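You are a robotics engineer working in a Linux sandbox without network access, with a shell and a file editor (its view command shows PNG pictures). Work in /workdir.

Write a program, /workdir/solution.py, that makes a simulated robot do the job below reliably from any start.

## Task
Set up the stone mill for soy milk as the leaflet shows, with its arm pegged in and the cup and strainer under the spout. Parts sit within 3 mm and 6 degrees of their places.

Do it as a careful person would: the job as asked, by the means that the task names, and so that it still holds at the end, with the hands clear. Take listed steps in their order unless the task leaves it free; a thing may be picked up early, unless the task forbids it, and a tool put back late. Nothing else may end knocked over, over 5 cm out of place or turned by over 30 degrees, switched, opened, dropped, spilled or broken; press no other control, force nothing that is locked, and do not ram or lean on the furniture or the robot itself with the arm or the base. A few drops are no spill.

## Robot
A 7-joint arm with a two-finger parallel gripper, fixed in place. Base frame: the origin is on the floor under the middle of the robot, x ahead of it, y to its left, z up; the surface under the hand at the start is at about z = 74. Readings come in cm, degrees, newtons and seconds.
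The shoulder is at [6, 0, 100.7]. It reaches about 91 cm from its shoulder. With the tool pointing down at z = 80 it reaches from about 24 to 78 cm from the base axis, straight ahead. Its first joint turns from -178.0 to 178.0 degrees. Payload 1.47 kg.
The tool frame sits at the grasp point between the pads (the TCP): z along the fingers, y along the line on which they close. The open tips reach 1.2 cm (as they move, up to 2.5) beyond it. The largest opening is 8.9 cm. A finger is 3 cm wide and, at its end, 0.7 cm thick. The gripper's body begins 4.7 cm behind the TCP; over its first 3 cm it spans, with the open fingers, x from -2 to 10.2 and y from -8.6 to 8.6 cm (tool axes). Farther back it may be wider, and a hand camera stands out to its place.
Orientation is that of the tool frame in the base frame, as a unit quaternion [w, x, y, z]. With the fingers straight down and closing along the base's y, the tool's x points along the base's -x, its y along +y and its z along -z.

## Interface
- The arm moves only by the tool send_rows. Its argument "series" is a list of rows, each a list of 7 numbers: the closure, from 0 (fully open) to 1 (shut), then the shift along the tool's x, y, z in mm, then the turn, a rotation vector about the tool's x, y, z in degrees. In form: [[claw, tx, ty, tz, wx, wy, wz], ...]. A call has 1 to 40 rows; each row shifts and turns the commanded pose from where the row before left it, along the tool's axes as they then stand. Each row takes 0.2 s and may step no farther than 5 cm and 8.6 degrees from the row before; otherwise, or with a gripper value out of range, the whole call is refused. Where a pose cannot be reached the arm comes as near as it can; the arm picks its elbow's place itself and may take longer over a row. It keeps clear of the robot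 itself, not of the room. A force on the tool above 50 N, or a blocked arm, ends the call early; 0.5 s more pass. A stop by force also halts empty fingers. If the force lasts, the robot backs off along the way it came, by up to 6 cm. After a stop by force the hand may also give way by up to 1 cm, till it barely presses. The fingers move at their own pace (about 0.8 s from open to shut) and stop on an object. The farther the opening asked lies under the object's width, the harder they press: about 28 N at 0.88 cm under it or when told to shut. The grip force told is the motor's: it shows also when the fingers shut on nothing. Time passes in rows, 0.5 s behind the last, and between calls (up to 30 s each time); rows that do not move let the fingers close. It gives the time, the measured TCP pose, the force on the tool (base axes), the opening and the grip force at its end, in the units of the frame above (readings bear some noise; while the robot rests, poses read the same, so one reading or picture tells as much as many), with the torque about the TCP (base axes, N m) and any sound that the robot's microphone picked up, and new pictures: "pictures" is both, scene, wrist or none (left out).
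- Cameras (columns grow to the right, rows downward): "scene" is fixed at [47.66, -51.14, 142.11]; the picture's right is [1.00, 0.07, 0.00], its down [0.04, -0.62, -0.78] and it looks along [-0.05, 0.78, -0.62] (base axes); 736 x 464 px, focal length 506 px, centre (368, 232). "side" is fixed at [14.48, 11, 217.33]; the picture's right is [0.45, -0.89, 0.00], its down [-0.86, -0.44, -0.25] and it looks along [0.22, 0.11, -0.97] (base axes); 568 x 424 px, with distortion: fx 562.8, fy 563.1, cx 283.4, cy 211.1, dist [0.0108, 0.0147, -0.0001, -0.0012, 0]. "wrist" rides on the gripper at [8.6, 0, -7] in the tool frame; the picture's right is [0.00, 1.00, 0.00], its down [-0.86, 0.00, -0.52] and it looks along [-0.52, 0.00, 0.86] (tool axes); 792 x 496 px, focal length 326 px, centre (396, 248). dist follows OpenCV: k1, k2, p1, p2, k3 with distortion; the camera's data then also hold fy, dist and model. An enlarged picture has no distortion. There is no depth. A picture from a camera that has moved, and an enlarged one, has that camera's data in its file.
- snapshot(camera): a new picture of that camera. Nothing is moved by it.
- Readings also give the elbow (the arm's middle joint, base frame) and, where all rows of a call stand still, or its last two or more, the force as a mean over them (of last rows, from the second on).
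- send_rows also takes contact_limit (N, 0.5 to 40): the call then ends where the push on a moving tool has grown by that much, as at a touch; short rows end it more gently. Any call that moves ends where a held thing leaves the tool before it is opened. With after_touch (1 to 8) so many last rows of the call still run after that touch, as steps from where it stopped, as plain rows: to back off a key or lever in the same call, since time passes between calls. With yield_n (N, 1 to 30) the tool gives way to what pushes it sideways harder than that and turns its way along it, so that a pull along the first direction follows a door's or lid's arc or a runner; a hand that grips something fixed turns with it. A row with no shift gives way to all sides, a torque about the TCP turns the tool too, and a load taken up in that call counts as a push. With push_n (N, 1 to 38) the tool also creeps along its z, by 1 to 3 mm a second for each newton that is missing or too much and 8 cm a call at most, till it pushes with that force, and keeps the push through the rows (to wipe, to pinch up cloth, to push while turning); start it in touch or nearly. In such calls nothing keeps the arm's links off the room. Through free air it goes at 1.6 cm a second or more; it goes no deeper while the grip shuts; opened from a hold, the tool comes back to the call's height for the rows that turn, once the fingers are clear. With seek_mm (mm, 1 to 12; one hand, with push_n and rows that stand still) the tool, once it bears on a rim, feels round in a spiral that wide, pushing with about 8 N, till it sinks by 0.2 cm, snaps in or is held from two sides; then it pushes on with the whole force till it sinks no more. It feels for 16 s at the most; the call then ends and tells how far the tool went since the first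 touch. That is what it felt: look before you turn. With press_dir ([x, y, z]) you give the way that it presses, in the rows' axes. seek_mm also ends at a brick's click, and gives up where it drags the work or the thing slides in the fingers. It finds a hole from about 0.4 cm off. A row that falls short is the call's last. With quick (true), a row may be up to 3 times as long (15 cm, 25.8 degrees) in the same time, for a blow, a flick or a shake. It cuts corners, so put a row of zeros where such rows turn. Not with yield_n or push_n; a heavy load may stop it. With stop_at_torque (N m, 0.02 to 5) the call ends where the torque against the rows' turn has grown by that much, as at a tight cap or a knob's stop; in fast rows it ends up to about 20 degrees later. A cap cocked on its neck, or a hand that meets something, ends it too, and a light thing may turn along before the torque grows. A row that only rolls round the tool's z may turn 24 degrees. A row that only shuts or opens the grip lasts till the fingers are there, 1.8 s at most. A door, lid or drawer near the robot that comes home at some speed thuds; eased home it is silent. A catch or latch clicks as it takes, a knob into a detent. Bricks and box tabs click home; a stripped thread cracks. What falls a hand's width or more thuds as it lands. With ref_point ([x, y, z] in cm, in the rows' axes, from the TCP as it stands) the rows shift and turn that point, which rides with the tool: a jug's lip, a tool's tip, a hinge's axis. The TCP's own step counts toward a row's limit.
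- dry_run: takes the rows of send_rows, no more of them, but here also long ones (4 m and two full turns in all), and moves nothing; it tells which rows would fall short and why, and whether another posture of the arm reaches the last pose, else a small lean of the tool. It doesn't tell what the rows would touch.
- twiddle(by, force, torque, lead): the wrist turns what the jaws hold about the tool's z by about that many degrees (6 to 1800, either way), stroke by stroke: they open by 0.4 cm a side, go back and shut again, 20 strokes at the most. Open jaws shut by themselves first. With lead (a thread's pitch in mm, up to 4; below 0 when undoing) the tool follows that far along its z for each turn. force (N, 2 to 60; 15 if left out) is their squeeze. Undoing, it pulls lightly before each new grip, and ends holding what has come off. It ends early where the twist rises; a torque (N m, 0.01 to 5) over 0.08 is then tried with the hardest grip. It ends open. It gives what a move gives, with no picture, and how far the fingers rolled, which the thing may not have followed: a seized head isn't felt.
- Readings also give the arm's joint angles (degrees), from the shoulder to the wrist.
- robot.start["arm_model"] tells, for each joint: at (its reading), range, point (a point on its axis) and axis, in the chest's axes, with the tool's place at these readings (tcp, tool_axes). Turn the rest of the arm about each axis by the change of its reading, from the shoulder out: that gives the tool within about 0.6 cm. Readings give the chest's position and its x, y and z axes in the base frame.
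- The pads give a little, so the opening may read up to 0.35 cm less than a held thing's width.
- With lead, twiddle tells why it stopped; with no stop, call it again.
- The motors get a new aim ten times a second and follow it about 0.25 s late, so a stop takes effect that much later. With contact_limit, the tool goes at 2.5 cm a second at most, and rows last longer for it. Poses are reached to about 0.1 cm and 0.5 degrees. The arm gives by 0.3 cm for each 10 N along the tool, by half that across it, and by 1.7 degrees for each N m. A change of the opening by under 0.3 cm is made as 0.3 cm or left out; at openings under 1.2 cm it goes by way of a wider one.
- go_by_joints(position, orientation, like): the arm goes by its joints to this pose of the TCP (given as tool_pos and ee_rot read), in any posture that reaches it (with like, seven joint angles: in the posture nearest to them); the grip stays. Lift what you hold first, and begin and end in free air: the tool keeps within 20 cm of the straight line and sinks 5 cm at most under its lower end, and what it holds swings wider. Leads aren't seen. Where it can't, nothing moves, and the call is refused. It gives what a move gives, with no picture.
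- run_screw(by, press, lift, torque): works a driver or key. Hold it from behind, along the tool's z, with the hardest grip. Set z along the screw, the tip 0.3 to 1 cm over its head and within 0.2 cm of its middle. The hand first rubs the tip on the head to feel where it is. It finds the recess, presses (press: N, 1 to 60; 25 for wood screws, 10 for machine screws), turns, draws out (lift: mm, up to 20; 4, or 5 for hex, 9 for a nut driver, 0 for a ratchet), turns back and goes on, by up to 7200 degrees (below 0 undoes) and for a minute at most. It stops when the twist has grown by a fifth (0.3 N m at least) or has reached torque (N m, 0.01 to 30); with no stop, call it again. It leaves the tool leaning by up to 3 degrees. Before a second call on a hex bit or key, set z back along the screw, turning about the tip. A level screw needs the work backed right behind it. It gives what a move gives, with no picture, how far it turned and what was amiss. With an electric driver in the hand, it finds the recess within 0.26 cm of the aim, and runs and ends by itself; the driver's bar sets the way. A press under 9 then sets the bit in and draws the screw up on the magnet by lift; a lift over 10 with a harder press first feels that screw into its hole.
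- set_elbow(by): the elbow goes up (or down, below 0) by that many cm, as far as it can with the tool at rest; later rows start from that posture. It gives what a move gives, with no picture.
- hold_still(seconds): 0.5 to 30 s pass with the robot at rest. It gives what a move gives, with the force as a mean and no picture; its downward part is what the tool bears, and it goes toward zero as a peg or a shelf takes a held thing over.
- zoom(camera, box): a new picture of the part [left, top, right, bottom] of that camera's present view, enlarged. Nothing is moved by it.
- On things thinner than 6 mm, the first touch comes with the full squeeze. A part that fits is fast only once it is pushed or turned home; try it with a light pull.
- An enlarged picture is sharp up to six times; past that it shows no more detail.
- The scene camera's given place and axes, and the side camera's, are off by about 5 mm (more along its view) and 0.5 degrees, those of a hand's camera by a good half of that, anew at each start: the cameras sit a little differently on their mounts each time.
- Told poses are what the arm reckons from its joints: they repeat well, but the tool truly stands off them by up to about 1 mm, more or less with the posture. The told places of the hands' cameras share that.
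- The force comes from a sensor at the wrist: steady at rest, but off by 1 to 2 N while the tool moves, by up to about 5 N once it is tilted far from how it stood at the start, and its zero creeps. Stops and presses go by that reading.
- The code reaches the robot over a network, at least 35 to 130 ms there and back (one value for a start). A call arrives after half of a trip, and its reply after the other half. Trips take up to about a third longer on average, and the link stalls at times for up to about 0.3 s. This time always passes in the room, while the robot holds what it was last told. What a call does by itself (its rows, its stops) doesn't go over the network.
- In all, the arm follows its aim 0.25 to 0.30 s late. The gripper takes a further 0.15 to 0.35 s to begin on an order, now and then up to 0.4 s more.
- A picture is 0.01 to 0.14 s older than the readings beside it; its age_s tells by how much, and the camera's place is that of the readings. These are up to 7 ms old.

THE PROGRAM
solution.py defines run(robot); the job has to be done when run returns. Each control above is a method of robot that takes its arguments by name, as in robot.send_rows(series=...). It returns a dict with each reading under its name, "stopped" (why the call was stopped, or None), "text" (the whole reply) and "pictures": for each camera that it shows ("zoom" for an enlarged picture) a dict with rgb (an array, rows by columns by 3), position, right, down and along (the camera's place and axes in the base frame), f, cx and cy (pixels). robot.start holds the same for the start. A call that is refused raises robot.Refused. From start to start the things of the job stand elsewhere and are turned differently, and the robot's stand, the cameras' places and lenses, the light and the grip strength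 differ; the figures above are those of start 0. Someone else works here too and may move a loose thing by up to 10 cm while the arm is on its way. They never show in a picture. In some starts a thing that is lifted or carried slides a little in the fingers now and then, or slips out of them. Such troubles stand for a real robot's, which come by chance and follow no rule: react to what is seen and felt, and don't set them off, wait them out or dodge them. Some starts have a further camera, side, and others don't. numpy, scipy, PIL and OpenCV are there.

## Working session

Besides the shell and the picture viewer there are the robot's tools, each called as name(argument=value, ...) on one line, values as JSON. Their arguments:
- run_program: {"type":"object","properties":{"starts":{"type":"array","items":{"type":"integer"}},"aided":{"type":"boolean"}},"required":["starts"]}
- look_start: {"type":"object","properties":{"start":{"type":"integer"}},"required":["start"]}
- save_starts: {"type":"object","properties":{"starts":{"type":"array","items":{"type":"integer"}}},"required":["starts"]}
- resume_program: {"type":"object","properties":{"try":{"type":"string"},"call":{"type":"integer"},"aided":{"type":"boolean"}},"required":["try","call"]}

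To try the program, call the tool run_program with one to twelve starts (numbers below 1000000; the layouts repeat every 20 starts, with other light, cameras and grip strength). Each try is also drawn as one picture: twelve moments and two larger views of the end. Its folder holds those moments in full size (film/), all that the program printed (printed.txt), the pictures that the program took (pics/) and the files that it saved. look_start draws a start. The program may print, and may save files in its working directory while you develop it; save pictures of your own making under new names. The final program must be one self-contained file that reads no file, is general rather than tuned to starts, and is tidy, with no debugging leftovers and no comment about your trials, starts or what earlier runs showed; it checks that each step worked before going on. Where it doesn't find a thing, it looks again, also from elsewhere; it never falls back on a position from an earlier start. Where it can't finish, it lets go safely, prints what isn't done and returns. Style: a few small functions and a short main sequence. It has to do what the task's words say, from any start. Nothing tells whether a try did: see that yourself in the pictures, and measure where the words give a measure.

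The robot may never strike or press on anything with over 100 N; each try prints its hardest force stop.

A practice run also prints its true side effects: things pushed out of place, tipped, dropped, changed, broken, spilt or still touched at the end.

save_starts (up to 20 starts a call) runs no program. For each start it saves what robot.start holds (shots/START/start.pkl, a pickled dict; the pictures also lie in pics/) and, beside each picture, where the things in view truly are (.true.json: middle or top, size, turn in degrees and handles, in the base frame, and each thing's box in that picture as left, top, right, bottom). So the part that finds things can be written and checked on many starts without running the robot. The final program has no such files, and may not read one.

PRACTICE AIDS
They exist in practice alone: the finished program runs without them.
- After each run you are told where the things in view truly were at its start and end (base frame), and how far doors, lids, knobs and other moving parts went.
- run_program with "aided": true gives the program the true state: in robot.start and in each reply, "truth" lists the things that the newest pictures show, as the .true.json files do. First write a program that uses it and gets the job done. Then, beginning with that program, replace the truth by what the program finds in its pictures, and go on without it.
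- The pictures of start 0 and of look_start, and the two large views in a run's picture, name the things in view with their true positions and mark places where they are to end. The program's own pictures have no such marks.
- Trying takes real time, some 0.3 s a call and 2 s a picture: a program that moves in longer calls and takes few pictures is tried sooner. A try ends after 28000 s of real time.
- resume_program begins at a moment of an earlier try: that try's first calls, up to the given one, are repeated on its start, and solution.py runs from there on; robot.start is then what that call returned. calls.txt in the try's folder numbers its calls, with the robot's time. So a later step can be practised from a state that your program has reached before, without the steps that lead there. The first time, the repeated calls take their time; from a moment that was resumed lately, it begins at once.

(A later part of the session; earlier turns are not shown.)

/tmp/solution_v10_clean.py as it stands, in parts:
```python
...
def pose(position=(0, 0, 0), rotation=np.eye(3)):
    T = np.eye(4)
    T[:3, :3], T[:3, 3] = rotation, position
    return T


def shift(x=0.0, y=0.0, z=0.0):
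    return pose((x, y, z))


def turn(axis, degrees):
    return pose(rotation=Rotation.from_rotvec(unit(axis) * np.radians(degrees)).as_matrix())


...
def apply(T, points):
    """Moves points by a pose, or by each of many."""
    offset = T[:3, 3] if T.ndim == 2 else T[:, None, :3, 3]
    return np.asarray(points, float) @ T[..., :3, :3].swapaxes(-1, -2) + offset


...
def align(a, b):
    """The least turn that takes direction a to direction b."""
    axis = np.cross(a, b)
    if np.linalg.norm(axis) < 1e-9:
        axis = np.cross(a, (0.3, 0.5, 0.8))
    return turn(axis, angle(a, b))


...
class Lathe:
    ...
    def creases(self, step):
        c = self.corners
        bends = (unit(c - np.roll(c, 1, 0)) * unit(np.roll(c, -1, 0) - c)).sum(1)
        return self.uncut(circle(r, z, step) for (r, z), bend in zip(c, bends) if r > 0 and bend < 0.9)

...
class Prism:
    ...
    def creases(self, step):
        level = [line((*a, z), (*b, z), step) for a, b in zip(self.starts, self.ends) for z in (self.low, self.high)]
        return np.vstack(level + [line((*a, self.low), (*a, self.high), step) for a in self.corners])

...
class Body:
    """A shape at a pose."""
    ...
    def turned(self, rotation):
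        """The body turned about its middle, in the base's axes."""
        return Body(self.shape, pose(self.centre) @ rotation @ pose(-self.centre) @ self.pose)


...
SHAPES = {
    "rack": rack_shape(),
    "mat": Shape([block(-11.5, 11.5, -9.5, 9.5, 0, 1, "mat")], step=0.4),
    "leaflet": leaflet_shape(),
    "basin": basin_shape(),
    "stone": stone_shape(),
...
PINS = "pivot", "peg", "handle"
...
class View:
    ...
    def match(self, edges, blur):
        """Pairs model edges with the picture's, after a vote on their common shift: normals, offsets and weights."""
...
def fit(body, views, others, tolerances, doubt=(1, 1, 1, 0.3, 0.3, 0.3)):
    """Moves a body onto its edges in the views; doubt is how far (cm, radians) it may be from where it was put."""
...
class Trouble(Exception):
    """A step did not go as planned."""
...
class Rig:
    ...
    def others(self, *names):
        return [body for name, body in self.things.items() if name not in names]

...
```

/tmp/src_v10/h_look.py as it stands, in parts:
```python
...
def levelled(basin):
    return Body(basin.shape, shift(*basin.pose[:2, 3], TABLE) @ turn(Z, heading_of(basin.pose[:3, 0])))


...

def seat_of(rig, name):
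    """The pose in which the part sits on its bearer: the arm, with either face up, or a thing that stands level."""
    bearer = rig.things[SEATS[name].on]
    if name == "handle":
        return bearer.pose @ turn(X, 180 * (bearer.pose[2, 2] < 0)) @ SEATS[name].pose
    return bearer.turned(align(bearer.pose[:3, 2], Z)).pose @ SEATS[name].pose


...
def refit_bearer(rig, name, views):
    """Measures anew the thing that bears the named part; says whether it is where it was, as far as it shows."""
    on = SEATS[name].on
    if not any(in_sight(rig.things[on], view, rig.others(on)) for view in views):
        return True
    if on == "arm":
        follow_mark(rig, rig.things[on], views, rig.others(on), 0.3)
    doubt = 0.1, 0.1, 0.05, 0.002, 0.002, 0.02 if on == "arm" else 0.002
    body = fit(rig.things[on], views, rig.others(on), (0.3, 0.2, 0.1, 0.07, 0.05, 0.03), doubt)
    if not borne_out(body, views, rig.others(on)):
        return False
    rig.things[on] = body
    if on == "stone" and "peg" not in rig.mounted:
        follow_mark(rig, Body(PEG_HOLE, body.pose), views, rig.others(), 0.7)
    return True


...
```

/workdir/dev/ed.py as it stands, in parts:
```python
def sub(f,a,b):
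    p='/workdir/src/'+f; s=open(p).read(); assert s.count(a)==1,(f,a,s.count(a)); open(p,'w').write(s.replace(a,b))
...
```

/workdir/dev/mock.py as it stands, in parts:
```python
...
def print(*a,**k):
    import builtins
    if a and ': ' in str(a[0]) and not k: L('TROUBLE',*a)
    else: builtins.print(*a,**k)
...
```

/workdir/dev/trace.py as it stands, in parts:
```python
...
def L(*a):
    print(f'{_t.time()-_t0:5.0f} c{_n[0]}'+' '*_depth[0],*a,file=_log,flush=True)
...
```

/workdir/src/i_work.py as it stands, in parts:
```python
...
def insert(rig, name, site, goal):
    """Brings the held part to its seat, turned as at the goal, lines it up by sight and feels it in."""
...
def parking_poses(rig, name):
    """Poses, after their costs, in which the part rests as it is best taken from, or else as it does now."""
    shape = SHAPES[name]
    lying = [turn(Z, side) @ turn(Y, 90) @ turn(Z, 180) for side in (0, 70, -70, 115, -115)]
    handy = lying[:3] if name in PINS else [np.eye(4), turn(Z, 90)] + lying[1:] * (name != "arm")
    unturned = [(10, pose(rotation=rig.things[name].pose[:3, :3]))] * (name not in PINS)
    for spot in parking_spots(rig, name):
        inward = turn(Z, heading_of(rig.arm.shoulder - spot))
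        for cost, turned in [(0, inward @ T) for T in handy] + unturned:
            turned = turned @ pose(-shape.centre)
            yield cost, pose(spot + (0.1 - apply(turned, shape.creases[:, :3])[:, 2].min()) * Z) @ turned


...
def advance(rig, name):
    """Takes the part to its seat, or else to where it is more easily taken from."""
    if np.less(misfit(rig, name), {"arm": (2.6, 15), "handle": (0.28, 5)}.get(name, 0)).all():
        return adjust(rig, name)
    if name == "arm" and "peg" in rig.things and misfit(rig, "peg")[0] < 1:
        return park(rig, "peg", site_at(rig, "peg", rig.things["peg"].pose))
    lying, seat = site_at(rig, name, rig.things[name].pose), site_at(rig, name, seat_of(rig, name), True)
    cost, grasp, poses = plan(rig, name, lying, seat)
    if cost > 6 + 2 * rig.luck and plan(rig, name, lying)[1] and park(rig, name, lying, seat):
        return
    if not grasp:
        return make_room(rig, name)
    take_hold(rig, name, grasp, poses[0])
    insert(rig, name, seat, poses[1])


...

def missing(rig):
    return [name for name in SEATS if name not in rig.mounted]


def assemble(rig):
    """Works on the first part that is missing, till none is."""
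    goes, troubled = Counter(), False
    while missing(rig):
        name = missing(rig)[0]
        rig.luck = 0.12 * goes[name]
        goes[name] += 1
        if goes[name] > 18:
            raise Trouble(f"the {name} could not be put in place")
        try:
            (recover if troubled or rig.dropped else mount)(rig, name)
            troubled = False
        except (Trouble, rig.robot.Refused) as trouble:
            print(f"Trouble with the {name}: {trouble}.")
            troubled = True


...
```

```bash
cd /workdir; cat dev/mock.py | head -150; cat dev/rest.py | head -80; sed -n '/===== peg/,/===== handle/p' runs/033_start3010/log.txt | grep -v "glide True" | cut -c1-170 | head -70
```

```text
# kinematic dry run of the whole job: python3 dev/mock.py [-v] starts...
import sys; sys.path.insert(0,'/workdir/dev')
from lib import *
exec(load('z'))
import types
V='-v' in sys.argv; args=[a for a in sys.argv[1:] if a.lstrip('-').isdigit() and a[0]!='-']
LOG=[]
def L(*a):
    LOG.append(' '.join(map(str,a)))
    if V: print(*a,flush=True)
def _f(v,d=2): return '['+' '.join(f'{x:.{d}f}' for x in np.ravel(v))+']'
class Mock:
    class Refused(Exception): pass
    def __init__(s,start):
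        s.start=start; s.arm=Arm(start); s.q=np.radians(start['joint angles']); s.w=8.87; s.obj=None; s.n=0; s.swings=[]; s.short=0
    def out(s,stopped=None):
        T=s.arm.chain(s.q[None])[2][0]; x,y,z,w=Rotation.from_matrix(T[:3,:3]).as_quat(); s.n+=1
        return {'tool_pos':T[:3,3].tolist(),'ee_rot':[w,x,y,z],'joint angles':np.degrees(s.q).tolist(),'grip_width':s.w,'stopped':stopped,'wrist_force':[0,0,0],'grip_force':28,'text':''}
    def go_by_joints(s,position,orientation,like):
        s.swings.append((s.q,np.radians(like))); s.q=np.radians(like); return s.out()
    def hold_still(s,seconds): return s.out()
    def send_rows(s,series,**o):
        T=s.arm.chain(s.q[None])[2][0]
        for k,r in enumerate(series):
            T=T@small_move(np.r_[np.array(r[1:4])/10,np.radians(r[4:])])
            if k%4==3: s.q=s.arm.solve(T[None],s.q[None],2)[0][0]
        s.w=max(8.87*(1-series[-1][0]),s.obj or 0) if series[-1][0]>0.99 else 8.87*(1-series[-1][0])
        q,c=s.arm.solve(T[None],s.q[None],6)
        if not np.isfinite(c[0]): q,c=s.arm.solve(T[None],q,6)
        if not np.isfinite(c[0]): s.short+=1; L('SHORT',_f(T[:3,3],0),_f(np.degrees(q),0))
        s.q=q[0]; return s.out()
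def picture(s,centre,radius):
    C=s.tool()@MOUNT
    return types.SimpleNamespace(camera=C,eye=C[:3,3],tool=s.tool(),hand=[None]+([Body(s.held.shape,s.tool()@s.held.pose)] if s.held else []))
Rig.picture=picture
fit=lambda body,*a,**k: body
best_fit=lambda bodies,*a:(2,bodies[0])
polish=lambda name,best,*a:best
borne_out=lambda *a,**k:True
in_sight=lambda *a:True
identified=lambda *a:True
measured=lambda rig,name,*a:rig.things[name]
follow_mark=lambda *a:None
survey_mill=lambda rig:None
edge_support=lambda *a,**k:1
_th=take_hold
def take_hold(rig,name,grasp,lying):
    rig.robot.obj=grasp.width; L('take',name); _th(rig,name,grasp,lying)
_lg=let_go
def let_go(rig):
    n=rig.held_name; _lg(rig); b=rig.things[n]
    if np.linalg.norm((b.centre-apply(seat_of(rig,n),b.shape.centre))[:2])<.5 if SEATS[n].on in rig.things else False:
        rig.things[n]=Body(b.shape,pose(apply(seat_of(rig,n),b.shape.centre)-b.centre)@b.pose)
    else: rig.things[n]=Body(b.shape,shift(z=.3)@b.pose); L('PARKED',n)
_dr=drag
def drag(rig,name):
    rig.robot.obj=0; r=_dr(rig,name); L('TROUBLE drag',r)
    if r: rig.things[name]=Body(SHAPES[name],pose(2*rig.tool()[:3,0])@rig.things[name].pose)
    return r
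_pl=plan
def plan(rig,name,*sites):
    r=_pl(rig,name,*sites); L('plan',name,len(sites),f'{r[0]:.2f}',*((f'g {r[1].cost:.2f} w {r[1].width} gap {r[1].gap} tilt {angle((r[2][0]@r[1].tool)[:3,2],-Z):.0f} beta {angle(r[1].tool[:3,2],-Z):.0f} at',_f(r[1].tool[:3,3])) if r[1] else ())); return r
def print(*a,**k):
    import builtins
    if a and ': ' in str(a[0]) and not k: L('TROUBLE',*a)
    else: builtins.print(*a,**k)
_ti=Trouble.__init__
Trouble.__init__=lambda s,m:(L('TROUBLE',m),None)[1]
survey_parts=lambda *a:None
def world(i):
    cal,G=pickle.load(open(f'/workdir/dev/gt{i}.pkl','rb')); Tb,F,wh=pickle.load(open(f'/workdir/dev/room{i}.pkl','rb'))
    W={n:Body(SHAPES[n],T) for n,T in (F|G).items()}
    for n in PINS:
        p=W[n].skin()[:,:3]; d=np.min([p[:,2]-74,W['rack'].distance(p)])
        if i==2 and n=='pivot': W[n]=Body(SHAPES[n],pose(-.12*W['rack'].pose[:3,1])@W[n].pose)
        if d<0 and abs(W[n].pose[2,2])<.5: W[n]=Body(SHAPES[n],shift(z=-d)@W[n].pose)
    rig=Rig(Mock(start_of(i))); rig.table=Tb; rig.things=W
    rig.reading=rig.robot.out(); return rig
if __name__=='__main__':
  for i in map(int,args):
    LOG.clear(); rig=world(i); t0=time.process_time(); res=[]
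    for n in SEATS:
        k=len(LOG); ok=True
        missing=lambda rig:[] if n in rig.mounted else [n]
        try: assemble(rig)
        except Trouble: ok=False
        odd=[l[8:] if 'TROUBLE' in l else l[:12] for l in LOG[k:] if l[:4] in('TROU','PARK','SHOR')]
        cost=[l.split()[3] for l in LOG[k:] if l.startswith('plan')]
        if odd or not ok or float(cost[0])>4: res.append(f'{n}{"" if ok else " FAILED"} {cost[:5]} {odd[:4]}')
        if not ok: break
    pickle.dump(rig.robot.swings,open(f'/tmp/swings{i}.pkl','wb'))
    print(i,f'{time.process_time()-t0:.0f}s {rig.robot.n} calls',*res,sep=' | ',flush=True)
# mock of righting a fallen part: python3 dev/rest.py [-v] name seeds...
src=open('/workdir/dev/mix.py').read().split("for i in map(int,args):")[0]
exec(src)
from scipy.spatial import ConvexHull
def mass_centre(shape):
    g=np.random.default_rng(0).uniform(-1,1,(200000,3))*shape.radius+shape.centre
    return g[shape.distance(g)<0].mean(0)
def stable(name):
    sh=SHAPES[name]; P=sh.creases[:,:3]; c=mass_centre(sh); H=ConvexHull(P); out=[]
    D=unit(np.random.default_rng(0).normal(size=(400,3))); cnt=Counter(); rep={}
    h=lambda d:((P-c)@d.T).max(0)
    for d in D:
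        for s in np.geomspace(.12,.001,40):
            n=unit(d+s*np.vstack([np.zeros(3),unit(np.random.normal(size=(24,3)))])); d=n[h(n).argmin()]
        k=(round(angle(d,-Z)/6)*6,) if name in ROUND+('stone',) else tuple(np.round(d*4)/4+0)
        cnt[k]+=1; rep[k]=d
    return [(n/400,rep[k]) for k,n in cnt.most_common() if n>14]
if __name__=='__main__':
  name=[a for a in sys.argv[1:] if a in SEATS][0]
  for share,d in stable(name):
    print(name,f'{share:.2f}',_f(d),f'tilt {angle(d,-Z):.0f}')
    for i in map(int,args):
        R=np.random.default_rng(i); rig=world(i%20); LOG.clear()
        for n in SEATS:
            if n==name: break
            rig.things[n]=Body(SHAPES[n],seat_of(rig,n)); rig.mounted.add(n)
        rel=Relief(rig.table,rig.others(name)); sh=SHAPES[name]
        while True:
            p=apply(rig.table,(R.uniform(-40,40),R.uniform(-32,5),0)); T=turn(Z,R.uniform(0,360))@align(d,-Z)@pose(-sh.centre)
            z=rel.top(p[None],.45)[0]; p[2]=z; T=pose(p-apply(T,sh.creases[:,:3])[:,2].min()*Z)@T
            if z<75.1 and np.ptp(rel.top(Body(sh,T).skin()[:,:3],.45))<.1 and 30<np.linalg.norm((p-rig.arm.shoulder)[:2])<68: break
        rig.things[name]=Body(sh,T); ok=True; t0=time.process_time()
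        missing=lambda rig:[] if name in rig.mounted else [name]
        try: assemble(rig)
        except Trouble: ok=False
        odd=[l[8:] if 'TROUBLE' in l else l[:12] for l in LOG if l[:4] in('TROU','PARK','SHOR')]
        print('   ',i,'ok' if ok else 'FAILED',f'{time.process_time()-t0:.0f}s',len(odd),odd[:5],flush=True)
  809 c178 ===== peg
  826 c187 seen peg True col 0.89 edge 0.66 [20.00 74.65 75.48] tilt 89.4 yaw -30.0 | truth[20.1 74.9 75.6] 89 -30.0
  830 c187 plan peg 2 5.88 g 3.45 w 1.2 gap 0.8 tilt 44 beta 45 at [2.53 -0.00 4.47]
  830 c187 take_hold peg
  833 c188  grip 2.8 -> 2.85 0.0 F [0.1 0.1 0.5]
  839 c192  seen peg True col 0.93 edge 0.78 [20.10 74.70 75.49] tilt 89.4 yaw 60.0 | truth[20.1 74.9 75.6] 89 -30.0
  844 c196  grip 0 -> 1.21 22.0 F [0.4 0.1 0.5]
  844 c196  draw_out
  844 c196 insert peg
  862 c200  swing off: from [60 29 31 81 -49 40 51] asked [43 23 16 83 -1 60 65] got [32 26 30 82 -9 61 70] HELD
  867 c201  swing off: from [32 26 30 82 -9 61 70] asked [25 18 3 86 45 80 80] got [5 20 28 87 37 76 84] HELD
  870 c202  swing off: from [5 20 28 87 37 76 84] asked [25 22 3 97 48 69 70] got [6 23 27 99 40 64 74] HELD
  873 c205  seen peg True col 0.91 edge 0.89 [47.64 42.76 92.80] tilt 0.8 yaw -62.2 | truth[47.5 42.9 92.8] 0 -137.0
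  874 c205  held moved [0.8 -1.1 0.9] [-0.5 0.1 0.5] w 1.21
  876 c207  seen stone False col 0.11 edge 0.49 [45.80 46.12 88.23] tilt 1.4 yaw -62.4 | truth[45.8 46.2 88.3] 0 -62.0
  876 c207  seat moved [0.0 0.0 0.0]mm[0.0 0.0 0.0]
  876 c207  TROUBLE its seat has moved
  876 c207 recover peg
  876 c207  set_down
  902 c216   seen peg True col 0.89 edge 0.90 [20.19 74.61 77.39] tilt 89.4 yaw 50.6 | truth[20.2 74.7 77.4] 89 -29.0
  902 c216   held moved [-0.1 0.1 0.1] [0.1 0.0 -0.1] w 1.21
  907 c218   ! send_rows contact_limit | wrist_force: [0.5, 0.0, 1.9] | stopped in row 19: the force on the tool changed by as much as was asked; t |
  908 c219   glide False miss [-0.4 -0.1 5.1] [0.1 0.1 0.0] F [0.6 -0.1 1.4]
  909 c220   grip 2.8 -> 2.79 0.1 F [0.6 -0.1 0.8]
  910 c221  survey_mill
  932 c234   seen basin True col 0.63 edge 0.47 [49.46 48.10 79.87] tilt 0.0 yaw 28.7 | truth[49.6 48.3 79.9] 0 28.0
  937 c234   seen arm True col 0.91 edge 0.59 [48.73 40.19 87.57] tilt 1.1 yaw -62.2 | truth[48.8 40.3 87.7] 1 -62.0
  937 c234   seated arm True [0.15 1.14] swivel -0.68 [-0.05 -0.01 -0.15]
  951 c242 seen peg True col 0.87 edge 0.65 [19.99 74.56 75.76] tilt 90.6 yaw 153.7 | truth[20.1 74.8 75.6] 90 -29.0
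  954 c242 plan peg 2 5.31 g 2.03 w 1.2 gap 0.8 tilt 46 beta 45 at [2.32 -0.00 4.26]
  954 c242 take_hold peg
  955 c243  grip 2.8 -> 2.79 0.1 F [0.4 -0.2 0.9]
  960 c248  seen peg True col 0.88 edge 0.69 [20.08 74.60 75.77] tilt 90.5 yaw -119.1 | truth[20.1 74.8 75.6] 90 -29.0
  964 c252  grip 0 -> 1.21 21.6 F [0.2 0.1 0.9]
  964 c252  draw_out
  964 c252 insert peg
  983 c256  swing off: from [58 29 32 82 -52 38 53] asked [43 23 16 84 -2 58 66] got [31 25 32 84 -11 59 70] HELD
  988 c257  swing off: from [31 25 32 84 -11 59 70] asked [25 18 3 86 45 80 80] got [4 20 29 87 36 76 85] HELD
  992 c258  swing off: from [4 20 29 87 36 76 85] asked [26 22 3 97 48 69 70] got [5 23 29 99 39 63 75] HELD
  996 c261  seen peg True col 0.85 edge 0.84 [47.60 42.84 92.69] tilt 1.1 yaw -62.1 | truth[47.4 43.0 92.7] 2 -137.0
  996 c261  held moved [0.8 -1.2 1.4] [-0.5 0.3 0.5] w 1.21
  998 c263  seen stone False col 0.11 edge 0.49 [45.80 46.11 88.22] tilt 1.4 yaw -62.4 | truth[45.8 46.2 88.3] 0 -62.0
  998 c263  seat moved [0.0 0.0 0.0]mm[0.0 0.0 0.0]
  998 c263  TROUBLE its seat has moved
  998 c263 recover peg
  998 c263  set_down
 1027 c272   seen peg True col 0.90 edge 0.86 [20.08 74.50 77.64] tilt 90.8 yaw -108.3 | truth[20.1 74.6 77.5] 89 -28.0
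 1027 c272   held moved [-0.3 0.1 0.3] [-0.0 0.3 0.0] w 1.21
 1032 c274   ! send_rows contact_limit | wrist_force: [0.3, -0.1, 1.5] | stopped in row 20: the force on the tool changed by as much as was asked; t |
 1033 c275   glide False miss [0.2 0.8 3.1] [-0.2 0.1 0.1] F [0.0 -0.2 1.2]
 1034 c276   grip 2.8 -> 2.79 0.0 F [0.4 0.0 0.7]
 1035 c277  survey_mill
 1052 c290   seen basin True col 0.73 edge 0.49 [49.47 48.17 79.86] tilt 0.0 yaw 28.6 | truth[49.6 48.3 79.9] 0 28.0
 1054 c290   seen arm True col 0.92 edge 0.63 [48.73 40.20 87.59] tilt 1.1 yaw -62.2 | truth[48.8 40.3 87.7] 1 -62.0
 1054 c290   seated arm True [0.14 1.12] swivel -0.65 [-0.05 -0.00 -0.13]
 1054 c290  survey_parts
 1072 c299   find handle 1.92 [28.9 73.8 75.2]
 1082 c299   find peg 1.63 [19.9 74.5 75.7]
 1094 c306 seen peg True col 0.93 edge 0.75 [20.08 74.57 75.57] tilt 90.0 yaw -27.9 | truth[20.1 74.7 75.6] 90 -28.0
 1097 c306 plan peg 2 6.26 g 2.60 w 1.2 gap 0.8 tilt 60 beta 30 at [2.21 -0.00 4.45]
 1097 c306 take_hold peg
 1099 c307  grip 2.8 -> 2.79 0.1 F [0.2 -0.1 0.8]
 1103 c311  seen peg True col 0.93 edge 0.82 [20.15 74.59 75.59] tilt 90.0 yaw 62.1 | truth[20.1 74.7 75.6] 90 -28.0
 1107 c315  grip 0 -> 1.21 21.7 F [0.5 0.1 0.5]
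 1107 c315  draw_out
 1107 c315 insert peg
 1131 c325  seen peg True col 0.89 edge 0.85 [47.60 42.69 92.89] tilt 1.0 yaw -62.4 | truth[47.5 42.7 92.9] 1 -138.0
 1132 c325  held moved [0.5 -1.0 0.1] [-0.7 -0.1 0.4] w 1.21
 1134 c327  seen stone True col 0.07 edge 0.55 [45.79 46.13 88.22] tilt 1.4 yaw -62.4 | truth[45.8 46.2 88.3] 0 -62.0
 1134 c327  seat moved [-0.2 1.5 -0.0]mm[0.0 -0.0 0.4]
```

```bash
cd /workdir; grep -n "def arm_shape" -A16 src/b_models.py; cat > /tmp/pk.py <<'E'
import re,glob
for d in sorted(glob.glob('/workdir/runs/0[23]*_start*')):
    try: L=open(d+'/log.txt').read().split('\n')
    except FileNotFoundError: continue
    for i,l in enumerate(L):
        m=re.match(r'\s*\d+ c\d+ plan (\w+) 2 ([\d.]+)(.*)',l)
        if m and 5.5<float(m[2])<30:
            nxt=[x for x in L[i+1:i+400] if re.match(r'\s*\d+ c\d+ (plan \w+ 2|=====|park|insert|TROUBLE)',x) or 'TROUBLE' in x or ' seated '+m[1] in x]
            print(d[-13:],m[1],m[2],m[3][:48],'->',[' '.join(x.split()[2:6]) for x in nxt[:3]])
E
python3 /tmp/pk.py | cut -c1-220; echo; grep -h "seen stone True" runs/033_*/log.txt runs/032*/log.txt runs/027*/log.txt | grep "88\.[0-9][0-9]\] tilt" | sed 's/.*tilt \([0-9.]*\) yaw.*/\1/' | sort -n | uniq -c | tail -22; grep "stone" runs/033_start3010/log.txt | cut -c1-150 | head -24
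```

```text
49:def arm_shape():
50-    half = [(0, 0.7), (0.3, 0.9), (6, 0.9), (7, 1.3), (9, 1.3), (9.6, 0.7)]
51-    holes = [circle(r, z, 0.1, x) for x, r in ((1.9, 0.39), (8.2, 0.55)) for z in (-0.655, 0.655)]
52-    return Shape([Prism([(x, -y) for x, y in half] + half[::-1], -0.655, 0.655, "beech")], holes, 0.15)
53-
54-
55-def spout_shape():
56-    wall = [(-2.75, 0), (3.43, 0), (3.43, 1.04), (2.24, 2.45), (-2.75, 2.45)]
57-    walls = [Prism(wall, low, low + 0.38, "bamboo", ON_EDGE) for low in (-1.29, 0.91)]
58-    lugs = [block(-0.39, 0.39, side * 1.29, side * 2.04, 0, 1.7, "bamboo") for side in (1, -1)]
59-    return Shape(walls + lugs + [block(-2.75, 3.43, -0.91, 0.91, 0, 0.35, "bamboo")], step=0.15)
60-
61-
62-def rack_shape():
63-    """The mat that carries three ring holders and two ribs."""
64-    rings = [Lathe([(hole, 1), (outer, 1), (outer, top), (hole, top)], "mat", shift(x, y))
65-             for x, y, outer, hole, top in ((-8.57, -5.46, 1.25, 0.65, 2), (5.94, -6.17, 1.2, 0.55, 2.05),
/020_start202 pivot 6.72  g 2.83 w 1.2 gap 0.45 tilt 0 beta 90 at [2.20 0 -> ['park pivot', 'plan pivot 2 5.25', 'TROUBLE the arm was']
/020_start202 pivot 6.18  g 2.66 w 1.2 gap 0.8 tilt 0 beta 90 at [2.20 0. -> ['TROUBLE the tool did', 'plan pivot 2 5.81', 'TROUBLE the arm was']
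/020_start202 pivot 5.81  g 2.00 w 1.2 gap 0.8 tilt 0 beta 90 at [2.05 0. -> ['TROUBLE the arm was', 'plan pivot 2 6.81', 'insert pivot']
/020_start202 pivot 6.81  g 2.66 w 1.2 gap 0.8 tilt 0 beta 90 at [2.20 0. -> ['insert pivot', 'TROUBLE it has slipped', 'plan pivot 2 6.95']
/020_start202 pivot 6.95  g 3.30 w 1.2 gap 0.8 tilt 0 beta 90 at [2.20 0. -> ['insert pivot', 'seated pivot True [0.03', '===== stone']
s/020_start49 peg 5.83  g 1.94 w 1.2 gap 0.8 tilt 60 beta 30 at [2.08 - -> ['insert peg', 'seated peg True [0.08', '===== handle']
/021_start222 pivot 6.20  g 3.24 w 1.2 gap 0.45 tilt 0 beta 90 at [2.05 0 -> ['insert pivot', 'seated pivot True [0.08', '===== stone']
/021_start228 peg 6.20  g 3.29 w 1.2 gap 0.45 tilt 0 beta 90 at [2.37 - -> ['park peg', 'plan peg 2 4.79', 'insert peg']
/021_start239 peg 5.60  g 2.96 w 1.2 gap 0.45 tilt 0 beta 90 at [2.37 - -> ['insert peg', 'seated peg True [0.04', '===== handle']
/023_start696 peg 5.51  g 2.03 w 1.2 gap 0.8 tilt 0 beta 90 at [2.22 -0 -> ['insert peg', 'seated peg True [0.04', '===== handle']
/025_start708 peg 6.02  g 3.36 w 1.2 gap 0.45 tilt 0 beta 90 at [2.22 - -> ['park peg', 'plan peg 2 4.67', 'insert peg']
/026_start119 peg 5.55  g 1.72 w 1.2 gap 0.8 tilt 1 beta 90 at [2.07 -0 -> ['insert peg', 'seated peg True [0.04', '===== handle']
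/026_start202 pivot 7.35  g 3.87 w 1.2 gap 0.45 tilt 1 beta 90 at [2.35 0 -> ['park pivot', 'plan pivot 2 5.83', 'insert pivot']
/026_start202 pivot 5.83  g 2.66 w 1.2 gap 0.8 tilt 0 beta 90 at [2.20 0. -> ['insert pivot', 'seated pivot True [0.06', '===== stone']
/026_start742 pivot 5.72  g 2.50 w 1.2 gap 0.45 tilt 0 beta 90 at [2.05 0 -> ['insert pivot', 'seated pivot True [0.09', '===== stone']
/026_start787 pivot 7.05  g 2.66 w 1.2 gap 0.8 tilt 1 beta 90 at [2.20 0. -> ['insert pivot', 'TROUBLE it has slipped', 'plan pivot 2 5.31']
/026_start809 peg 6.21  g 2.79 w 1.2 gap 0.8 tilt 60 beta 30 at [2.23 - -> ['park peg', 'plan peg 2 4.89', 'insert peg']
027_start1008 peg 5.69  g 2.87 w 1.2 gap 0.45 tilt 0 beta 90 at [2.22 - -> ['insert peg', 'seated peg True [0.03', '===== handle']
027_start1015 peg 5.76  g 3.66 w 1.2 gap 0.45 tilt 0 beta 90 at [2.07 - -> ['insert peg', 'seated peg True [0.01', '===== handle']
032_start2108 peg 5.79  g 2.67 w 1.2 gap 0.45 tilt 0 beta 90 at [2.22 - -> ['insert peg', 'seated peg True [0.08', 'seated peg True [0.07']
032_start2109 peg 5.89  g 2.32 w 1.2 gap 0.8 tilt 60 beta 30 at [2.16 - -> ['insert peg', 'seated peg True [0.07', 'seated peg True [0.12']
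033_start3002 pivot 6.34  g 3.16 w 1.2 gap 0.45 tilt 0 beta 90 at [2.20 0 -> ['park pivot', 'plan pivot 2 4.90', 'insert pivot']
033_start3008 peg 5.68  g 2.67 w 1.2 gap 0.45 tilt 0 beta 90 at [2.22 - -> ['insert peg', 'seated peg True [0.06', '===== handle']
033_start3009 peg 5.83  g 2.32 w 1.2 gap 0.8 tilt 60 beta 30 at [2.16 - -> ['insert peg', 'seated peg True [0.03', '===== handle']
033_start3010 peg 5.88  g 3.45 w 1.2 gap 0.8 tilt 44 beta 45 at [2.53 - -> ['insert peg', 'TROUBLE its seat has', 'plan peg 2 5.31']
033_start3010 peg 6.26  g 2.60 w 1.2 gap 0.8 tilt 60 beta 30 at [2.21 - -> ['insert peg', 'seated peg True [0.11', '===== handle']

     28 0.0
     67 0.1
     67 0.2
     29 0.3
      4 0.4
     10 0.5
      7 1.0
      2 1.1
      1 1.3
      5 1.4
  290 c48  find stone 1.37 [30.7 63.7 77.6]
  513 c88 ===== stone
  533 c95 find stone 1.18 [30.7 63.7 77.5]
  533 c95 seen stone True col 0.56 edge 0.54 [30.74 63.71 77.50] tilt 0.0 yaw -133.2 | truth[30.8 63.9 77.5] 0 -134.0
  541 c95 plan stone 2 1.65 g 1.34 w 5.2 gap 0.8 tilt 0 beta 0 at [-0.17 0.65 6.03]
  541 c95 take_hold stone
  557 c100  seen stone True col 0.89 edge 0.74 [30.84 63.78 77.49] tilt 0.3 yaw -133.2 | truth[30.8 63.9 77.5] 0 -134.0
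  567 c104 insert stone
  591 c110  seen stone True col 0.39 edge 0.79 [45.73 46.01 91.23] tilt 0.2 yaw -61.2 | truth[45.8 46.1 91.3] 0 -61.0
  600 c115  seen stone True col 0.39 edge 0.79 [45.71 46.20 90.49] tilt 0.1 yaw -61.7 | truth[45.8 46.2 90.6] 0 -62.0
  645 c129 find stone 1.35 [45.8 46.0 88.2]
  645 c129 seen stone True col 0.76 edge 0.56 [45.75 46.00 88.22] tilt 1.4 yaw -60.5 | truth[45.9 46.1 88.3] 0 -61.0
  645 c129 seated stone True [0.23 1.40]  [0.17 0.05 -0.14]
  808 c178 seen stone True col 0.89 edge 0.55 [45.69 46.05 88.22] tilt 1.4 yaw -62.9 | truth[45.8 46.2 88.3] 0 -62.0
  876 c207  seen stone False col 0.11 edge 0.49 [45.80 46.12 88.23] tilt 1.4 yaw -62.4 | truth[45.8 46.2 88.3] 0 -62.0
  998 c263  seen stone False col 0.11 edge 0.49 [45.80 46.11 88.22] tilt 1.4 yaw -62.4 | truth[45.8 46.2 88.3] 0 -62.0
 1134 c327  seen stone True col 0.07 edge 0.55 [45.79 46.13 88.22] tilt 1.4 yaw -62.4 | truth[45.8 46.2 88.3] 0 -62.0
 1180 c345 seen stone True col 0.90 edge 0.51 [45.74 46.07 88.21] tilt 1.4 yaw -62.3 | truth[45.8 46.2 88.3] 0 -62.0
 1487 c463  seen stone True col 0.47 edge 0.65 [45.76 45.98 88.22] tilt 1.4 yaw -62.4 | truth[45.8 46.2 88.3] 0 -62.0
 1525 c481 seen stone True col 0.41 edge 0.57 [45.70 46.02 88.21] tilt 1.3 yaw -62.4 | truth[45.8 46.2 88.3] 0 -62.0
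```

```bash
cd /workdir; cat > /tmp/e12.py <<'E'
import sys; sys.path.insert(0,'/workdir/dev')
from ed import *
sub('i_work.py','''    shape = SHAPES[name]
    lying = [turn''','''    shape, now = SHAPES[name], pose(rotation=rig.things[name].pose[:3, :3])
    lying = [turn''')
sub('i_work.py','''    unturned = [(10, pose(rotation=rig.things[name].pose[:3, :3]))] * (name not in PINS)
''','''    unturned = [(10, now)] * (name not in PINS)
    if name == "arm" and abs(now[2, 2]) < 0.5:
        # No grip turns the arm from its edge onto its face, but it sinks there if it is left leaning like this.
        handy, unturned = [turn(Z, side) @ turn(X, 52) for side in range(0, 360, 90)], []
''')
sub('i_work.py','cost > 6 + 2 * rig.luck','cost > 7.5 + 2 * rig.luck')
sub('i_work.py','goes[name] > 18','goes[name] > 24')
sub('h_look.py','''def seat_of(rig, name):''','''def levelled(body):
    return body.turned(align(body.pose[:3, 2], Z))


def seat_of(rig, name):''')
sub('h_look.py','bearer.turned(align(bearer.pose[:3, 2], Z)).pose @','levelled(bearer).pose @')
sub('h_look.py','''    body = fit(rig.things[on], views, rig.others(on), (0.3''','''    body = rig.things[on] if on == "arm" else levelled(rig.things[on])
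    body = fit(body, views, rig.others(on), (0.3''')
E
python3 /tmp/e12.py; grep -n "def turned" -A5 src/*.py; cat dev/mix.py | head -40; grep -h "seen stone True" runs/033_*/log.txt runs/032*/log.txt runs/027*/log.txt | grep "88\.[0-9][0-9]\] tilt 1\.[01]" | cut -c1-150; dev/res.sh 033_start3004 arm 1
```

```text
src/a_geometry.py:279:    def turned(self, rotation):
src/a_geometry.py-280-        """The body turned about its middle, in the base's axes."""
src/a_geometry.py-281-        return Body(self.shape, pose(self.centre) @ rotation @ pose(-self.centre) @ self.pose)
--
src/b_models.py:106:def turned_shape(outline, colour, step, marks=()):
src/b_models.py-107-    return Shape([Lathe(outline, colour)], marks, step)
src/b_models.py-108-
src/b_models.py-109-
src/b_models.py-110-SHAPES = {
src/b_models.py-111-    "rack": rack_shape(),
# mock on mixed layouts: python3 dev/mix.py [-v] seeds...
src=open('/workdir/dev/mock.py').read().split("if __name__=='__main__':")[0]
exec(src)
def drag(rig,name):
    rig.robot.obj=0; b=rig.things[name]; log=[]
    _fo=Rig.follow
    def fo(s,poses,**o):
        if 'push_n' in o: log.append((poses[-1]-poses[0])[:3,3]); o={}
        return _fo(s,poses,**o)
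    Rig.follow=fo
    try: r=_dr(rig,name)
    finally: Rig.follow=_fo
    L('TROUBLE drag',r)
    if r: rig.things[name]=Body(SHAPES[name],pose(.7*log[0])@b.pose)
    return r
def mixed(seed):
    R=np.random.default_rng(seed)
    while True:
        e,a,b,c=R.integers(0,20,4); rig=world(e); A,B,C=world(a),world(b),world(c); W=rig.things
        for src_,mat in (A,'rack'),(B,'mat'):
            W[mat]=Body(SHAPES[mat],rig.table@inverse(C.table)@C.things[mat].pose)
            for n in HOMES[mat]: W[n]=Body(SHAPES[n],W[mat].pose@src_.things[mat].back@src_.things[n].pose)
        W['basin']=W['basin'].turned(turn(Z,R.uniform(0,360)))
        gap=min(W['basin'].distance(W[n].skin()[:,:3]).min() for n in W if n!='basin')
        far=max(np.linalg.norm((W[n].centre-rig.arm.shoulder)[:2]) for n in SEATS)
        P=apply(inverse(rig.table),np.array([W[n].centre for n in SEATS]))
        if gap>1 and far<78 and P[:,0].min()>-51 and P[:,1].min()>-37: return rig,(e,a,b,c)
for i in map(int,args):
    LOG.clear(); rig,mix=mixed(i); t0=time.process_time(); res=[]
    for n in SEATS:
        k=len(LOG); ok=True
        missing=lambda rig:[] if n in rig.mounted else [n]
        try: assemble(rig)
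        except Trouble: ok=False
        odd=[l[8:] if 'TROUBLE' in l else l[:12] for l in LOG[k:] if l[:4] in('TROU','PARK','SHOR')]
        cost=[l.split()[3] for l in LOG[k:] if l.startswith('plan')]
        if odd or not ok or float(cost[0])>6: res.append(f'{n}{"" if ok else " FAILED"} {cost[:3]} {len(odd)} {odd[:3]}')
        if not ok: break
    print(i,*mix,f'{time.process_time()-t0:.0f}s {rig.robot.n} calls',*res,sep=' | ',flush=True)
  626 c128 seen stone True col 0.92 edge 0.61 [46.52 41.39 88.31] tilt 1.1 yaw 122.2 | truth[46.4 41.3 88.3] 0 122.0
  702 c154  seen stone True col 0.14 edge 0.76 [46.48 41.32 88.35] tilt 1.1 yaw 122.2 | truth[46.4 41.3 88.3] 0 122.0
  785 c177 seen stone True col 0.79 edge 0.66 [46.54 41.27 88.33] tilt 1.0 yaw 120.9 | truth[46.4 41.3 88.3] 0 122.0
  849 c203  seen stone True col 0.91 edge 0.71 [46.62 41.35 88.31] tilt 1.0 yaw 121.3 | truth[46.4 41.3 88.3] 0 122.0
  882 c220 seen stone True col 0.66 edge 0.57 [46.53 41.29 88.35] tilt 1.0 yaw 122.8 | truth[46.4 41.3 88.3] 0 122.0
 1238 c404  seen stone True col 0.75 edge 0.71 [46.57 41.36 88.31] tilt 1.0 yaw 120.5 | truth[46.4 41.3 88.3] 0 122.0
 1278 c420 seen stone True col 0.44 edge 0.54 [46.48 41.31 88.30] tilt 1.0 yaw 120.5 | truth[46.4 41.3 88.3] 0 122.0
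 1351 c453 seen stone True col 0.23 edge 0.53 [46.51 41.30 88.35] tilt 1.0 yaw 121.5 | truth[46.4 41.3 88.3] 0 122.0
  746 c129 seen stone True col 0.86 edge 0.60 [45.49 46.39 88.25] tilt 1.0 yaw -60.9 | truth[45.8 46.3 88.3] 0 -62.0
2050 lines
call 129
```

```bash
cd /workdir; python3 - <<'E'
s=open('dev/mock.py').read()
s=s.replace("""    else: rig.things[n]=Body(b.shape,shift(z=.3)@b.pose); L('PARKED',n)
""","""    elif n=='arm' and .5<abs(b.pose[2,2])<.9:
        z0=apply(b.pose,b.shape.creases[:,:3])[:,2].min(); b=b.turned(align(b.pose[:3,2]*np.sign(b.pose[2,2]),Z))
        rig.things[n]=Body(b.shape,shift(z=z0+.3-apply(b.pose,b.shape.creases[:,:3])[:,2].min())@b.pose); L('PARKED leaning')
    else: rig.things[n]=Body(b.shape,shift(z=.3)@b.pose); L('PARKED',n)
""")
open('dev/mock.py','w').write(s)
E
(timeout 560 python3 dev/rest.py arm 4 1 2 3 > /tmp/restA.txt 2>&1 &) ; sleep 1; cat /tmp/restA.txt
```

```text
(no output)
```

resume_program(try="033_start3004", call=286, aided=true)

```text
start 3004: the program ran to its end; ended at 740 s after 84 calls; force stops 0; side effects: none; picture: runs/034_start3004/film.png
truly, at the start (base frame, cm): stone mill basin middle [54.6, 4.5, 79.9], turned -101.0 degrees; brass pivot middle [40.8, 47.7, 76.4], turned -24.0 degrees; top millstone middle [53.1, 30.7, 77.5], turned -96.0 degrees; mill arm middle [39.6, 38.9, 76.3], turned -107.0 degrees; locking peg middle [35.1, 31.0, 75.6], turned -169.0 degrees; mill handle middle [43.5, 27.6, 78.6], turned 119.0 degrees; bean hopper middle [50.5, -19.7, 77.4], turned -49.0 degrees; soy milk cup middle [52.7, -32.0, 77.6], turned -40.0 degrees; pulp strainer middle [38.5, -34.3, 76.7], turned -159.0 degrees; bamboo spout middle [35.3, -19.0, 76.2], turned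 52.0 degrees; green draining board middle [44.3, -25.5, 74.5], turned -85.0 degrees
truly, at the end (base frame, cm): stone mill basin middle [54.6, 4.5, 79.9], turned -101.0 degrees; brass pivot middle [55.5, 8.8, 85.6], turned -57.0 degrees; top millstone middle [55.5, 8.7, 88.3], turned 169.0 degrees; mill arm middle [49.0, 9.9, 87.7], turned 170.0 degrees; locking peg middle [35.1, 31.0, 75.6], turned -169.0 degrees; mill handle middle [43.5, 27.6, 78.6], turned 119.0 degrees; bean hopper middle [50.5, -19.7, 77.4], turned -49.0 degrees; soy milk cup middle [52.7, -32.0, 77.6], turned -40.0 degrees; pulp strainer middle [38.5, -34.3, 76.7], turned -159.0 degrees; bamboo spout middle [35.3, -19.0, 76.2], turned 52.0 degrees; green draining board middle [44.3, -25.5, 74.5], turned -85.0 degrees; green draining board middle [42.0, 36.9, 75.2], turned -77.0 degrees; stone mill leaflet middle [82.6, 9.3, 87.3], turned -90.0 degrees
```

```bash
cd /workdir; cat /tmp/restA.txt; grep -v "glide True" runs/034_start3004/log.txt | cut -c1-170
```

```text
arm 0.18 [-0.00 -0.00 1.00] tilt 180
    4 ok 9s 0 []
    1 ok 8s 0 []
    2 ok 7s 0 []
    3 ok 8s 0 []
arm 0.17 [-0.00 -0.00 -1.00] tilt 0
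    4 ok 7s 0 []
    1 ok 8s 0 []
    2 ok 7s 0 []
    3 ok 7s 0 []
arm 0.12 [-0.06 1.00 -0.03] tilt 88
    4 ok 116s 1 ['PARKED leani']
    1 ok 96s 1 ['PARKED leani']
    2 ok 65s 1 ['PARKED leani']
    3 ok 89s 1 ['PARKED leani']
arm 0.11 [-0.06 -1.00 0.00] tilt 90
    4 ok 105s 1 ['PARKED leani']
  495 c130 ===== arm
  522 c138 find arm 1.48 [39.0 38.1 76.2]
  522 c138 seen arm True col 0.93 edge 0.64 [38.98 38.07 76.18] tilt 89.8 yaw -167.8 | truth[38.9 38.0 76.2] 90 -168.0
  531 c138 plan arm 2 30.00
  532 c138 plan arm 1 0.84 g 0.63 w 1.3 gap 0.8 tilt 3 beta 90 at [5.77 1.60 -0.00]
  532 c138 park arm
  535 c138  plan arm 2 3.47 g 2.24 w 1.3 gap 0.8 tilt 3 beta 90 at [7.06 -3.35 0.00]
  540 c138  plan arm 2 30.00
  542 c138  plan arm 2 30.00
  545 c138  plan arm 2 3.13 g 2.15 w 1.3 gap 0.8 tilt 3 beta 90 at [7.70 -3.35 0.00]
  550 c138  plan arm 2 30.00
  553 c138  plan arm 2 4.35 g 2.33 w 1.3 gap 0.8 tilt 12 beta 90 at [3.30 -3.11 0.00]
  558 c138  plan arm 2 30.00
  562 c138  plan arm 2 3.15 g 2.15 w 1.3 gap 0.8 tilt 3 beta 90 at [7.70 -3.35 0.00]
  567 c138  plan arm 2 30.00
  570 c138  plan arm 2 3.05 g 1.71 w 1.3 gap 0.8 tilt 18 beta 90 at [6.93 3.27 -0.00]
  576 c138  plan arm 2 30.00
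  579 c138  plan arm 2 2.96 g 2.15 w 1.3 gap 0.8 tilt 3 beta 90 at [7.70 -3.35 0.00]
  585 c138  plan arm 2 30.00
  589 c138  plan arm 2 4.92 g 3.05 w 1.3 gap 0.8 tilt 42 beta 90 at [9.93 3.28 -0.00]
  595 c138  plan arm 2 30.00
  598 c138  plan arm 2 2.79 g 1.70 w 1.3 gap 0.8 tilt 3 beta 90 at [5.77 -3.06 0.00]
  604 c138  plan arm 2 30.00
  607 c138  plan arm 2 2.62 g 1.70 w 1.3 gap 0.8 tilt 3 beta 90 at [5.77 -3.06 0.00]
  613 c138  plan arm 2 30.00
  616 c138  plan arm 2 2.55 g 1.70 w 1.3 gap 0.8 tilt 3 beta 90 at [5.77 -3.06 0.00]
  622 c138  plan arm 2 30.00
  625 c138  plan arm 2 4.66 g 2.58 w 1.3 gap 0.8 tilt 42 beta 90 at [6.02 3.04 -0.00]
  631 c138  plan arm 2 30.00
  631 c138  take_hold arm
  652 c139   grip 2.9 -> 2.89 0.0 F [0.5 -0.2 -0.2]
  656 c142   seen arm True col 0.93 edge 0.74 [38.97 38.06 76.19] tilt 89.9 yaw -167.8 | truth[38.9 38.0 76.2] 90 -168.0
  662 c146   grip 0 -> 1.33 27.8 F [0.7 -0.6 0.3]
  662 c146   draw_out
  662 c146  set_down
  688 c152   swing off: from [39 -4 -4 131 -16 66 -50] asked [25 -11 3 141 -25 69 -2] got [37 -11 -8 140 -26 70 -0] HELD
  704 c157   seen arm True col 0.84 edge 0.77 [33.77 -3.18 77.55] tilt 127.9 yaw -6.3 | truth[33.6 -3.2 77.5] 52 -7.0
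  704 c157   held moved [0.1 -0.3 -0.2] [0.4 -0.1 -0.4] w 1.33
  712 c159   ! send_rows contact_limit | wrist_force: [1.0, -0.2, -0.1] | stopped in row 19: the force on the tool changed by as much as was asked; t |
  713 c160   glide False miss [-0.0 0.3 3.1] [-0.2 0.1 0.0] F [0.9 -0.2 -0.2]
  715 c161   grip 2.9 -> 2.89 0.0 F [0.7 0.0 -0.2]
  735 c172 seen arm True col 0.91 edge 0.74 [33.67 -2.69 74.74] tilt 179.6 yaw -8.2 | truth[33.5 -2.7 74.7] 0 -9.0
  740 c172 plan arm 2 3.27 g 1.27 w 2.6 gap 0.8 tilt 0 beta 0 at [8.34 0.00 2.11]
  740 c172 take_hold arm
  746 c173  grip 4.2 -> 4.16 0.0 F [0.8 -0.1 -0.1]
  753 c178  seen arm True col 0.92 edge 0.83 [33.71 -2.69 74.70] tilt 0.4 yaw -8.2 | truth[33.5 -2.7 74.7] 0 -9.0
  760 c182  grip 0 -> 2.6 28.4 F [0.9 -0.1 -0.3]
  760 c182  draw_out
  760 c182 insert arm
  790 c189  seen arm True col 0.92 edge 0.86 [44.86 10.80 87.97] tilt 9.8 yaw 169.5 | truth[44.8 10.8 87.9] 10 169.0
  790 c189  held moved [0.3 -0.4 -0.4] [-0.2 0.0 0.0] w 2.6
  793 c191  seen stone True col 0.71 edge 0.85 [55.54 8.83 88.30] tilt 0.0 yaw 169.2 | truth[55.4 8.7 88.3] 0 169.0
  793 c191  seat moved [-0.2 -1.0 0.2]mm[-0.0 -0.0 -0.4]
  799 c194  seen arm True col 0.91 edge 0.86 [45.56 10.81 87.73] tilt 10.4 yaw 168.5 | truth[45.5 10.8 87.7] 10 168.0
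  799 c194  held moved [0.2 -0.0 -0.2] [-0.1 0.1 0.0] w 2.6
  799 c194  slide_in
  809 c196   ! send_rows contact_limit | wrist_force: [1.1, 0.1, -0.7] | stopped in row 14: the force on the tool changed by as much as was asked; t |
  811 c197   glide False miss [-2.6 0.8 0.4] [-0.2 0.3 0.1] F [1.1 0.2 -0.6]
  816 c198   ! send_rows contact_limit | wrist_force: [0.2, 0.1, 0.4] | stopped in row 10: the force on the tool changed by as much as was asked; t |
  818 c199   glide False miss [0.4 0.3 2.8] [-0.2 0.2 -0.0] F [0.4 0.0 0.4]
  848 c203  square_up
  854 c205  grip 4.2 -> 4.24 0.0 F [0.6 -0.3 -0.4]
  869 c213 seen arm True col 0.90 edge 0.78 [49.14 9.95 87.76] tilt 1.0 yaw 170.2 | truth[49.0 9.9 87.7] 1 170.0
  870 c213 seen stone True col 0.90 edge 0.66 [55.66 8.77 88.33] tilt 0.0 yaw 170.0 | truth[55.5 8.7 88.3] 0 169.0
  870 c213 seat moved [-1.3 -0.0 0.3]mm[0.0 0.0 -1.2]
  870 c213 seated arm True [0.13 1.64] swivel 0.37 [-0.02 0.11 -0.06]
```

```bash
cd /workdir; pkill -f dev/rest.py; cat /tmp/restA.txt | tail -12; python3 - <<'E'
s=open('dev/rest.py').read()
s=s.replace("""        missing=lambda rig:[] if name in rig.mounted else [name]
""","""        def missing(rig):
            if sum(l[:4] in('TROU','PARK') for l in LOG)>5: raise Trouble('loop')
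            return [] if name in rig.mounted else [name]
""")
open('dev/rest.py','w').write(s)
E
(for p in spout strainer; do timeout 900 python3 dev/rest.py $p 24 30 32 37; done > /tmp/restB.txt 2>&1 &); (for p in hopper cup stone handle; do timeout 600 python3 dev/rest.py $p 24 30 32 37; done > /tmp/restC.txt 2>&1 &) ; sleep 570; cat /tmp/restB.txt /tmp/restC.txt
```

```text
arm 0.17 [-0.00 -0.00 -1.00] tilt 0
    4 ok 7s 0 []
    1 ok 8s 0 []
    2 ok 7s 0 []
    3 ok 7s 0 []
arm 0.12 [-0.06 1.00 -0.03] tilt 88
    4 ok 116s 1 ['PARKED leani']
    1 ok 96s 1 ['PARKED leani']
    2 ok 65s 1 ['PARKED leani']
    3 ok 89s 1 ['PARKED leani']
arm 0.11 [-0.06 -1.00 0.00] tilt 90
    4 ok 105s 1 ['PARKED leani']
spout 0.21 [-0.00 -0.00 -1.00] tilt 0
    24 ok 5s 0 []
    30 ok 3s 0 []
    32 ok 4s 0 []
    37 ok 4s 0 []
spout 0.17 [-0.00 -0.00 1.00] tilt 180
    24 ok 8s 1 ['PARKED spout']
    30 ok 34s 2 ['PARKED spout', 'PARKED spout']
    32 ok 27s 2 ['PARKED spout', 'PARKED spout']
    37 ok 8s 1 ['PARKED spout']
spout 0.07 [-1.00 0.00 -0.00] tilt 90
    24 ok 4s 0 []
    30 ok 11s 1 ['PARKED spout']
    32 ok 3s 0 []
    37 ok 4s 0 []
spout 0.06 [0.00 1.00 0.00] tilt 90
    24 ok 46s 1 ['PARKED spout']
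    30 ok 48s 5 ['SHORT [70 15', 'SHORT [70 15', 'SHORT [70 15', 'SHORT [70 15', 'PARKED spout']
    32 ok 72s 2 ['PARKED spout', 'PARKED spout']
    37 ok 70s 2 ['PARKED spout', 'PARKED spout']
spout 0.06 [-0.08 -1.00 0.00] tilt 90
    24 ok 40s 1 ['PARKED spout']
    30 ok 67s 2 ['PARKED spout', 'PARKED spout']
hopper 0.72 [-0.86 -0.41 -0.29] tilt 73
    24 ok 4s 0 []
    30 ok 3s 0 []
    32 ok 3s 0 []
    37 ok 3s 0 []
hopper 0.21 [-0.00 -0.00 1.00] tilt 180
    24 ok 7s 1 ['PARKED hoppe']
    30 ok 8s 1 ['PARKED hoppe']
    32 ok 7s 1 ['PARKED hoppe']
    37 ok 7s 1 ['PARKED hoppe']
hopper 0.07 [-0.00 -0.00 -1.00] tilt 0
    24 ok 3s 0 []
    30 ok 3s 0 []
    32 ok 3s 0 []
    37 ok 3s 0 []
cup 0.68 [-0.75 0.66 -0.08] tilt 85
    24 ok 3s 0 []
    30 ok 8s 1 ['PARKED cup']
    32 ok 3s 0 []
    37 ok 3s 0 []
cup 0.19 [-0.00 -0.00 -1.00] tilt 0
    24 ok 3s 0 []
    30 ok 3s 0 []
    32 ok 3s 0 []
    37 ok 3s 0 []
cup 0.13 [0.00 0.00 1.00] tilt 180
    24 ok 7s 1 ['PARKED cup']
    30 ok 86s 3 ['PARKED cup', 'PARKED cup', 'PARKED cup']
    32 ok 8s 1 ['PARKED cup']
    37 ok 8s 1 ['PARKED cup']
stone 0.30 [1.00 -0.00 -0.00] tilt 90
    24 ok 27s 1 ['PARKED stone']
    30 ok 6s 0 []
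    32 ok 6s 0 []
    37 ok 27s 1 ['PARKED stone']
stone 0.24 [-0.00 0.00 1.00] tilt 180
    24 FAILED 22s 7 ['drag True', 'drag True', 'drag True', 'drag True', 'drag True']
    30 FAILED 22s 7 ['drag True', 'drag True', 'drag True', 'drag True', 'drag True']
    32 FAILED 22s 7 ['drag True', 'drag True', 'drag True', 'drag True', 'drag True']
    37 FAILED 22s 7 ['drag True', 'drag True', 'drag True', 'drag True', 'drag True']
stone 0.23 [0.00 0.00 -1.00] tilt 0
    24 ok 9s 0 []
    30 ok 9s 0 []
    32 ok 9s 0 []
    37 ok 10s 0 []
stone 0.06 [-0.15 0.08 -0.99] tilt 10
    24 ok 9s 0 []
    30 ok 9s 0 []
    32 ok 9s 0 []
    37 ok 9s 0 []
stone 0.05 [0.06 -0.04 1.00] tilt 176
    24 FAILED 22s 7 ['drag True', 'drag True', 'drag True', 'drag True', 'drag True']
    30 FAILED 23s 7 ['drag True', 'drag True', 'drag True', 'drag True', 'drag True']
    32 FAILED 22s 7 ['drag True', 'drag True', 'drag True', 'drag True', 'drag True']
```

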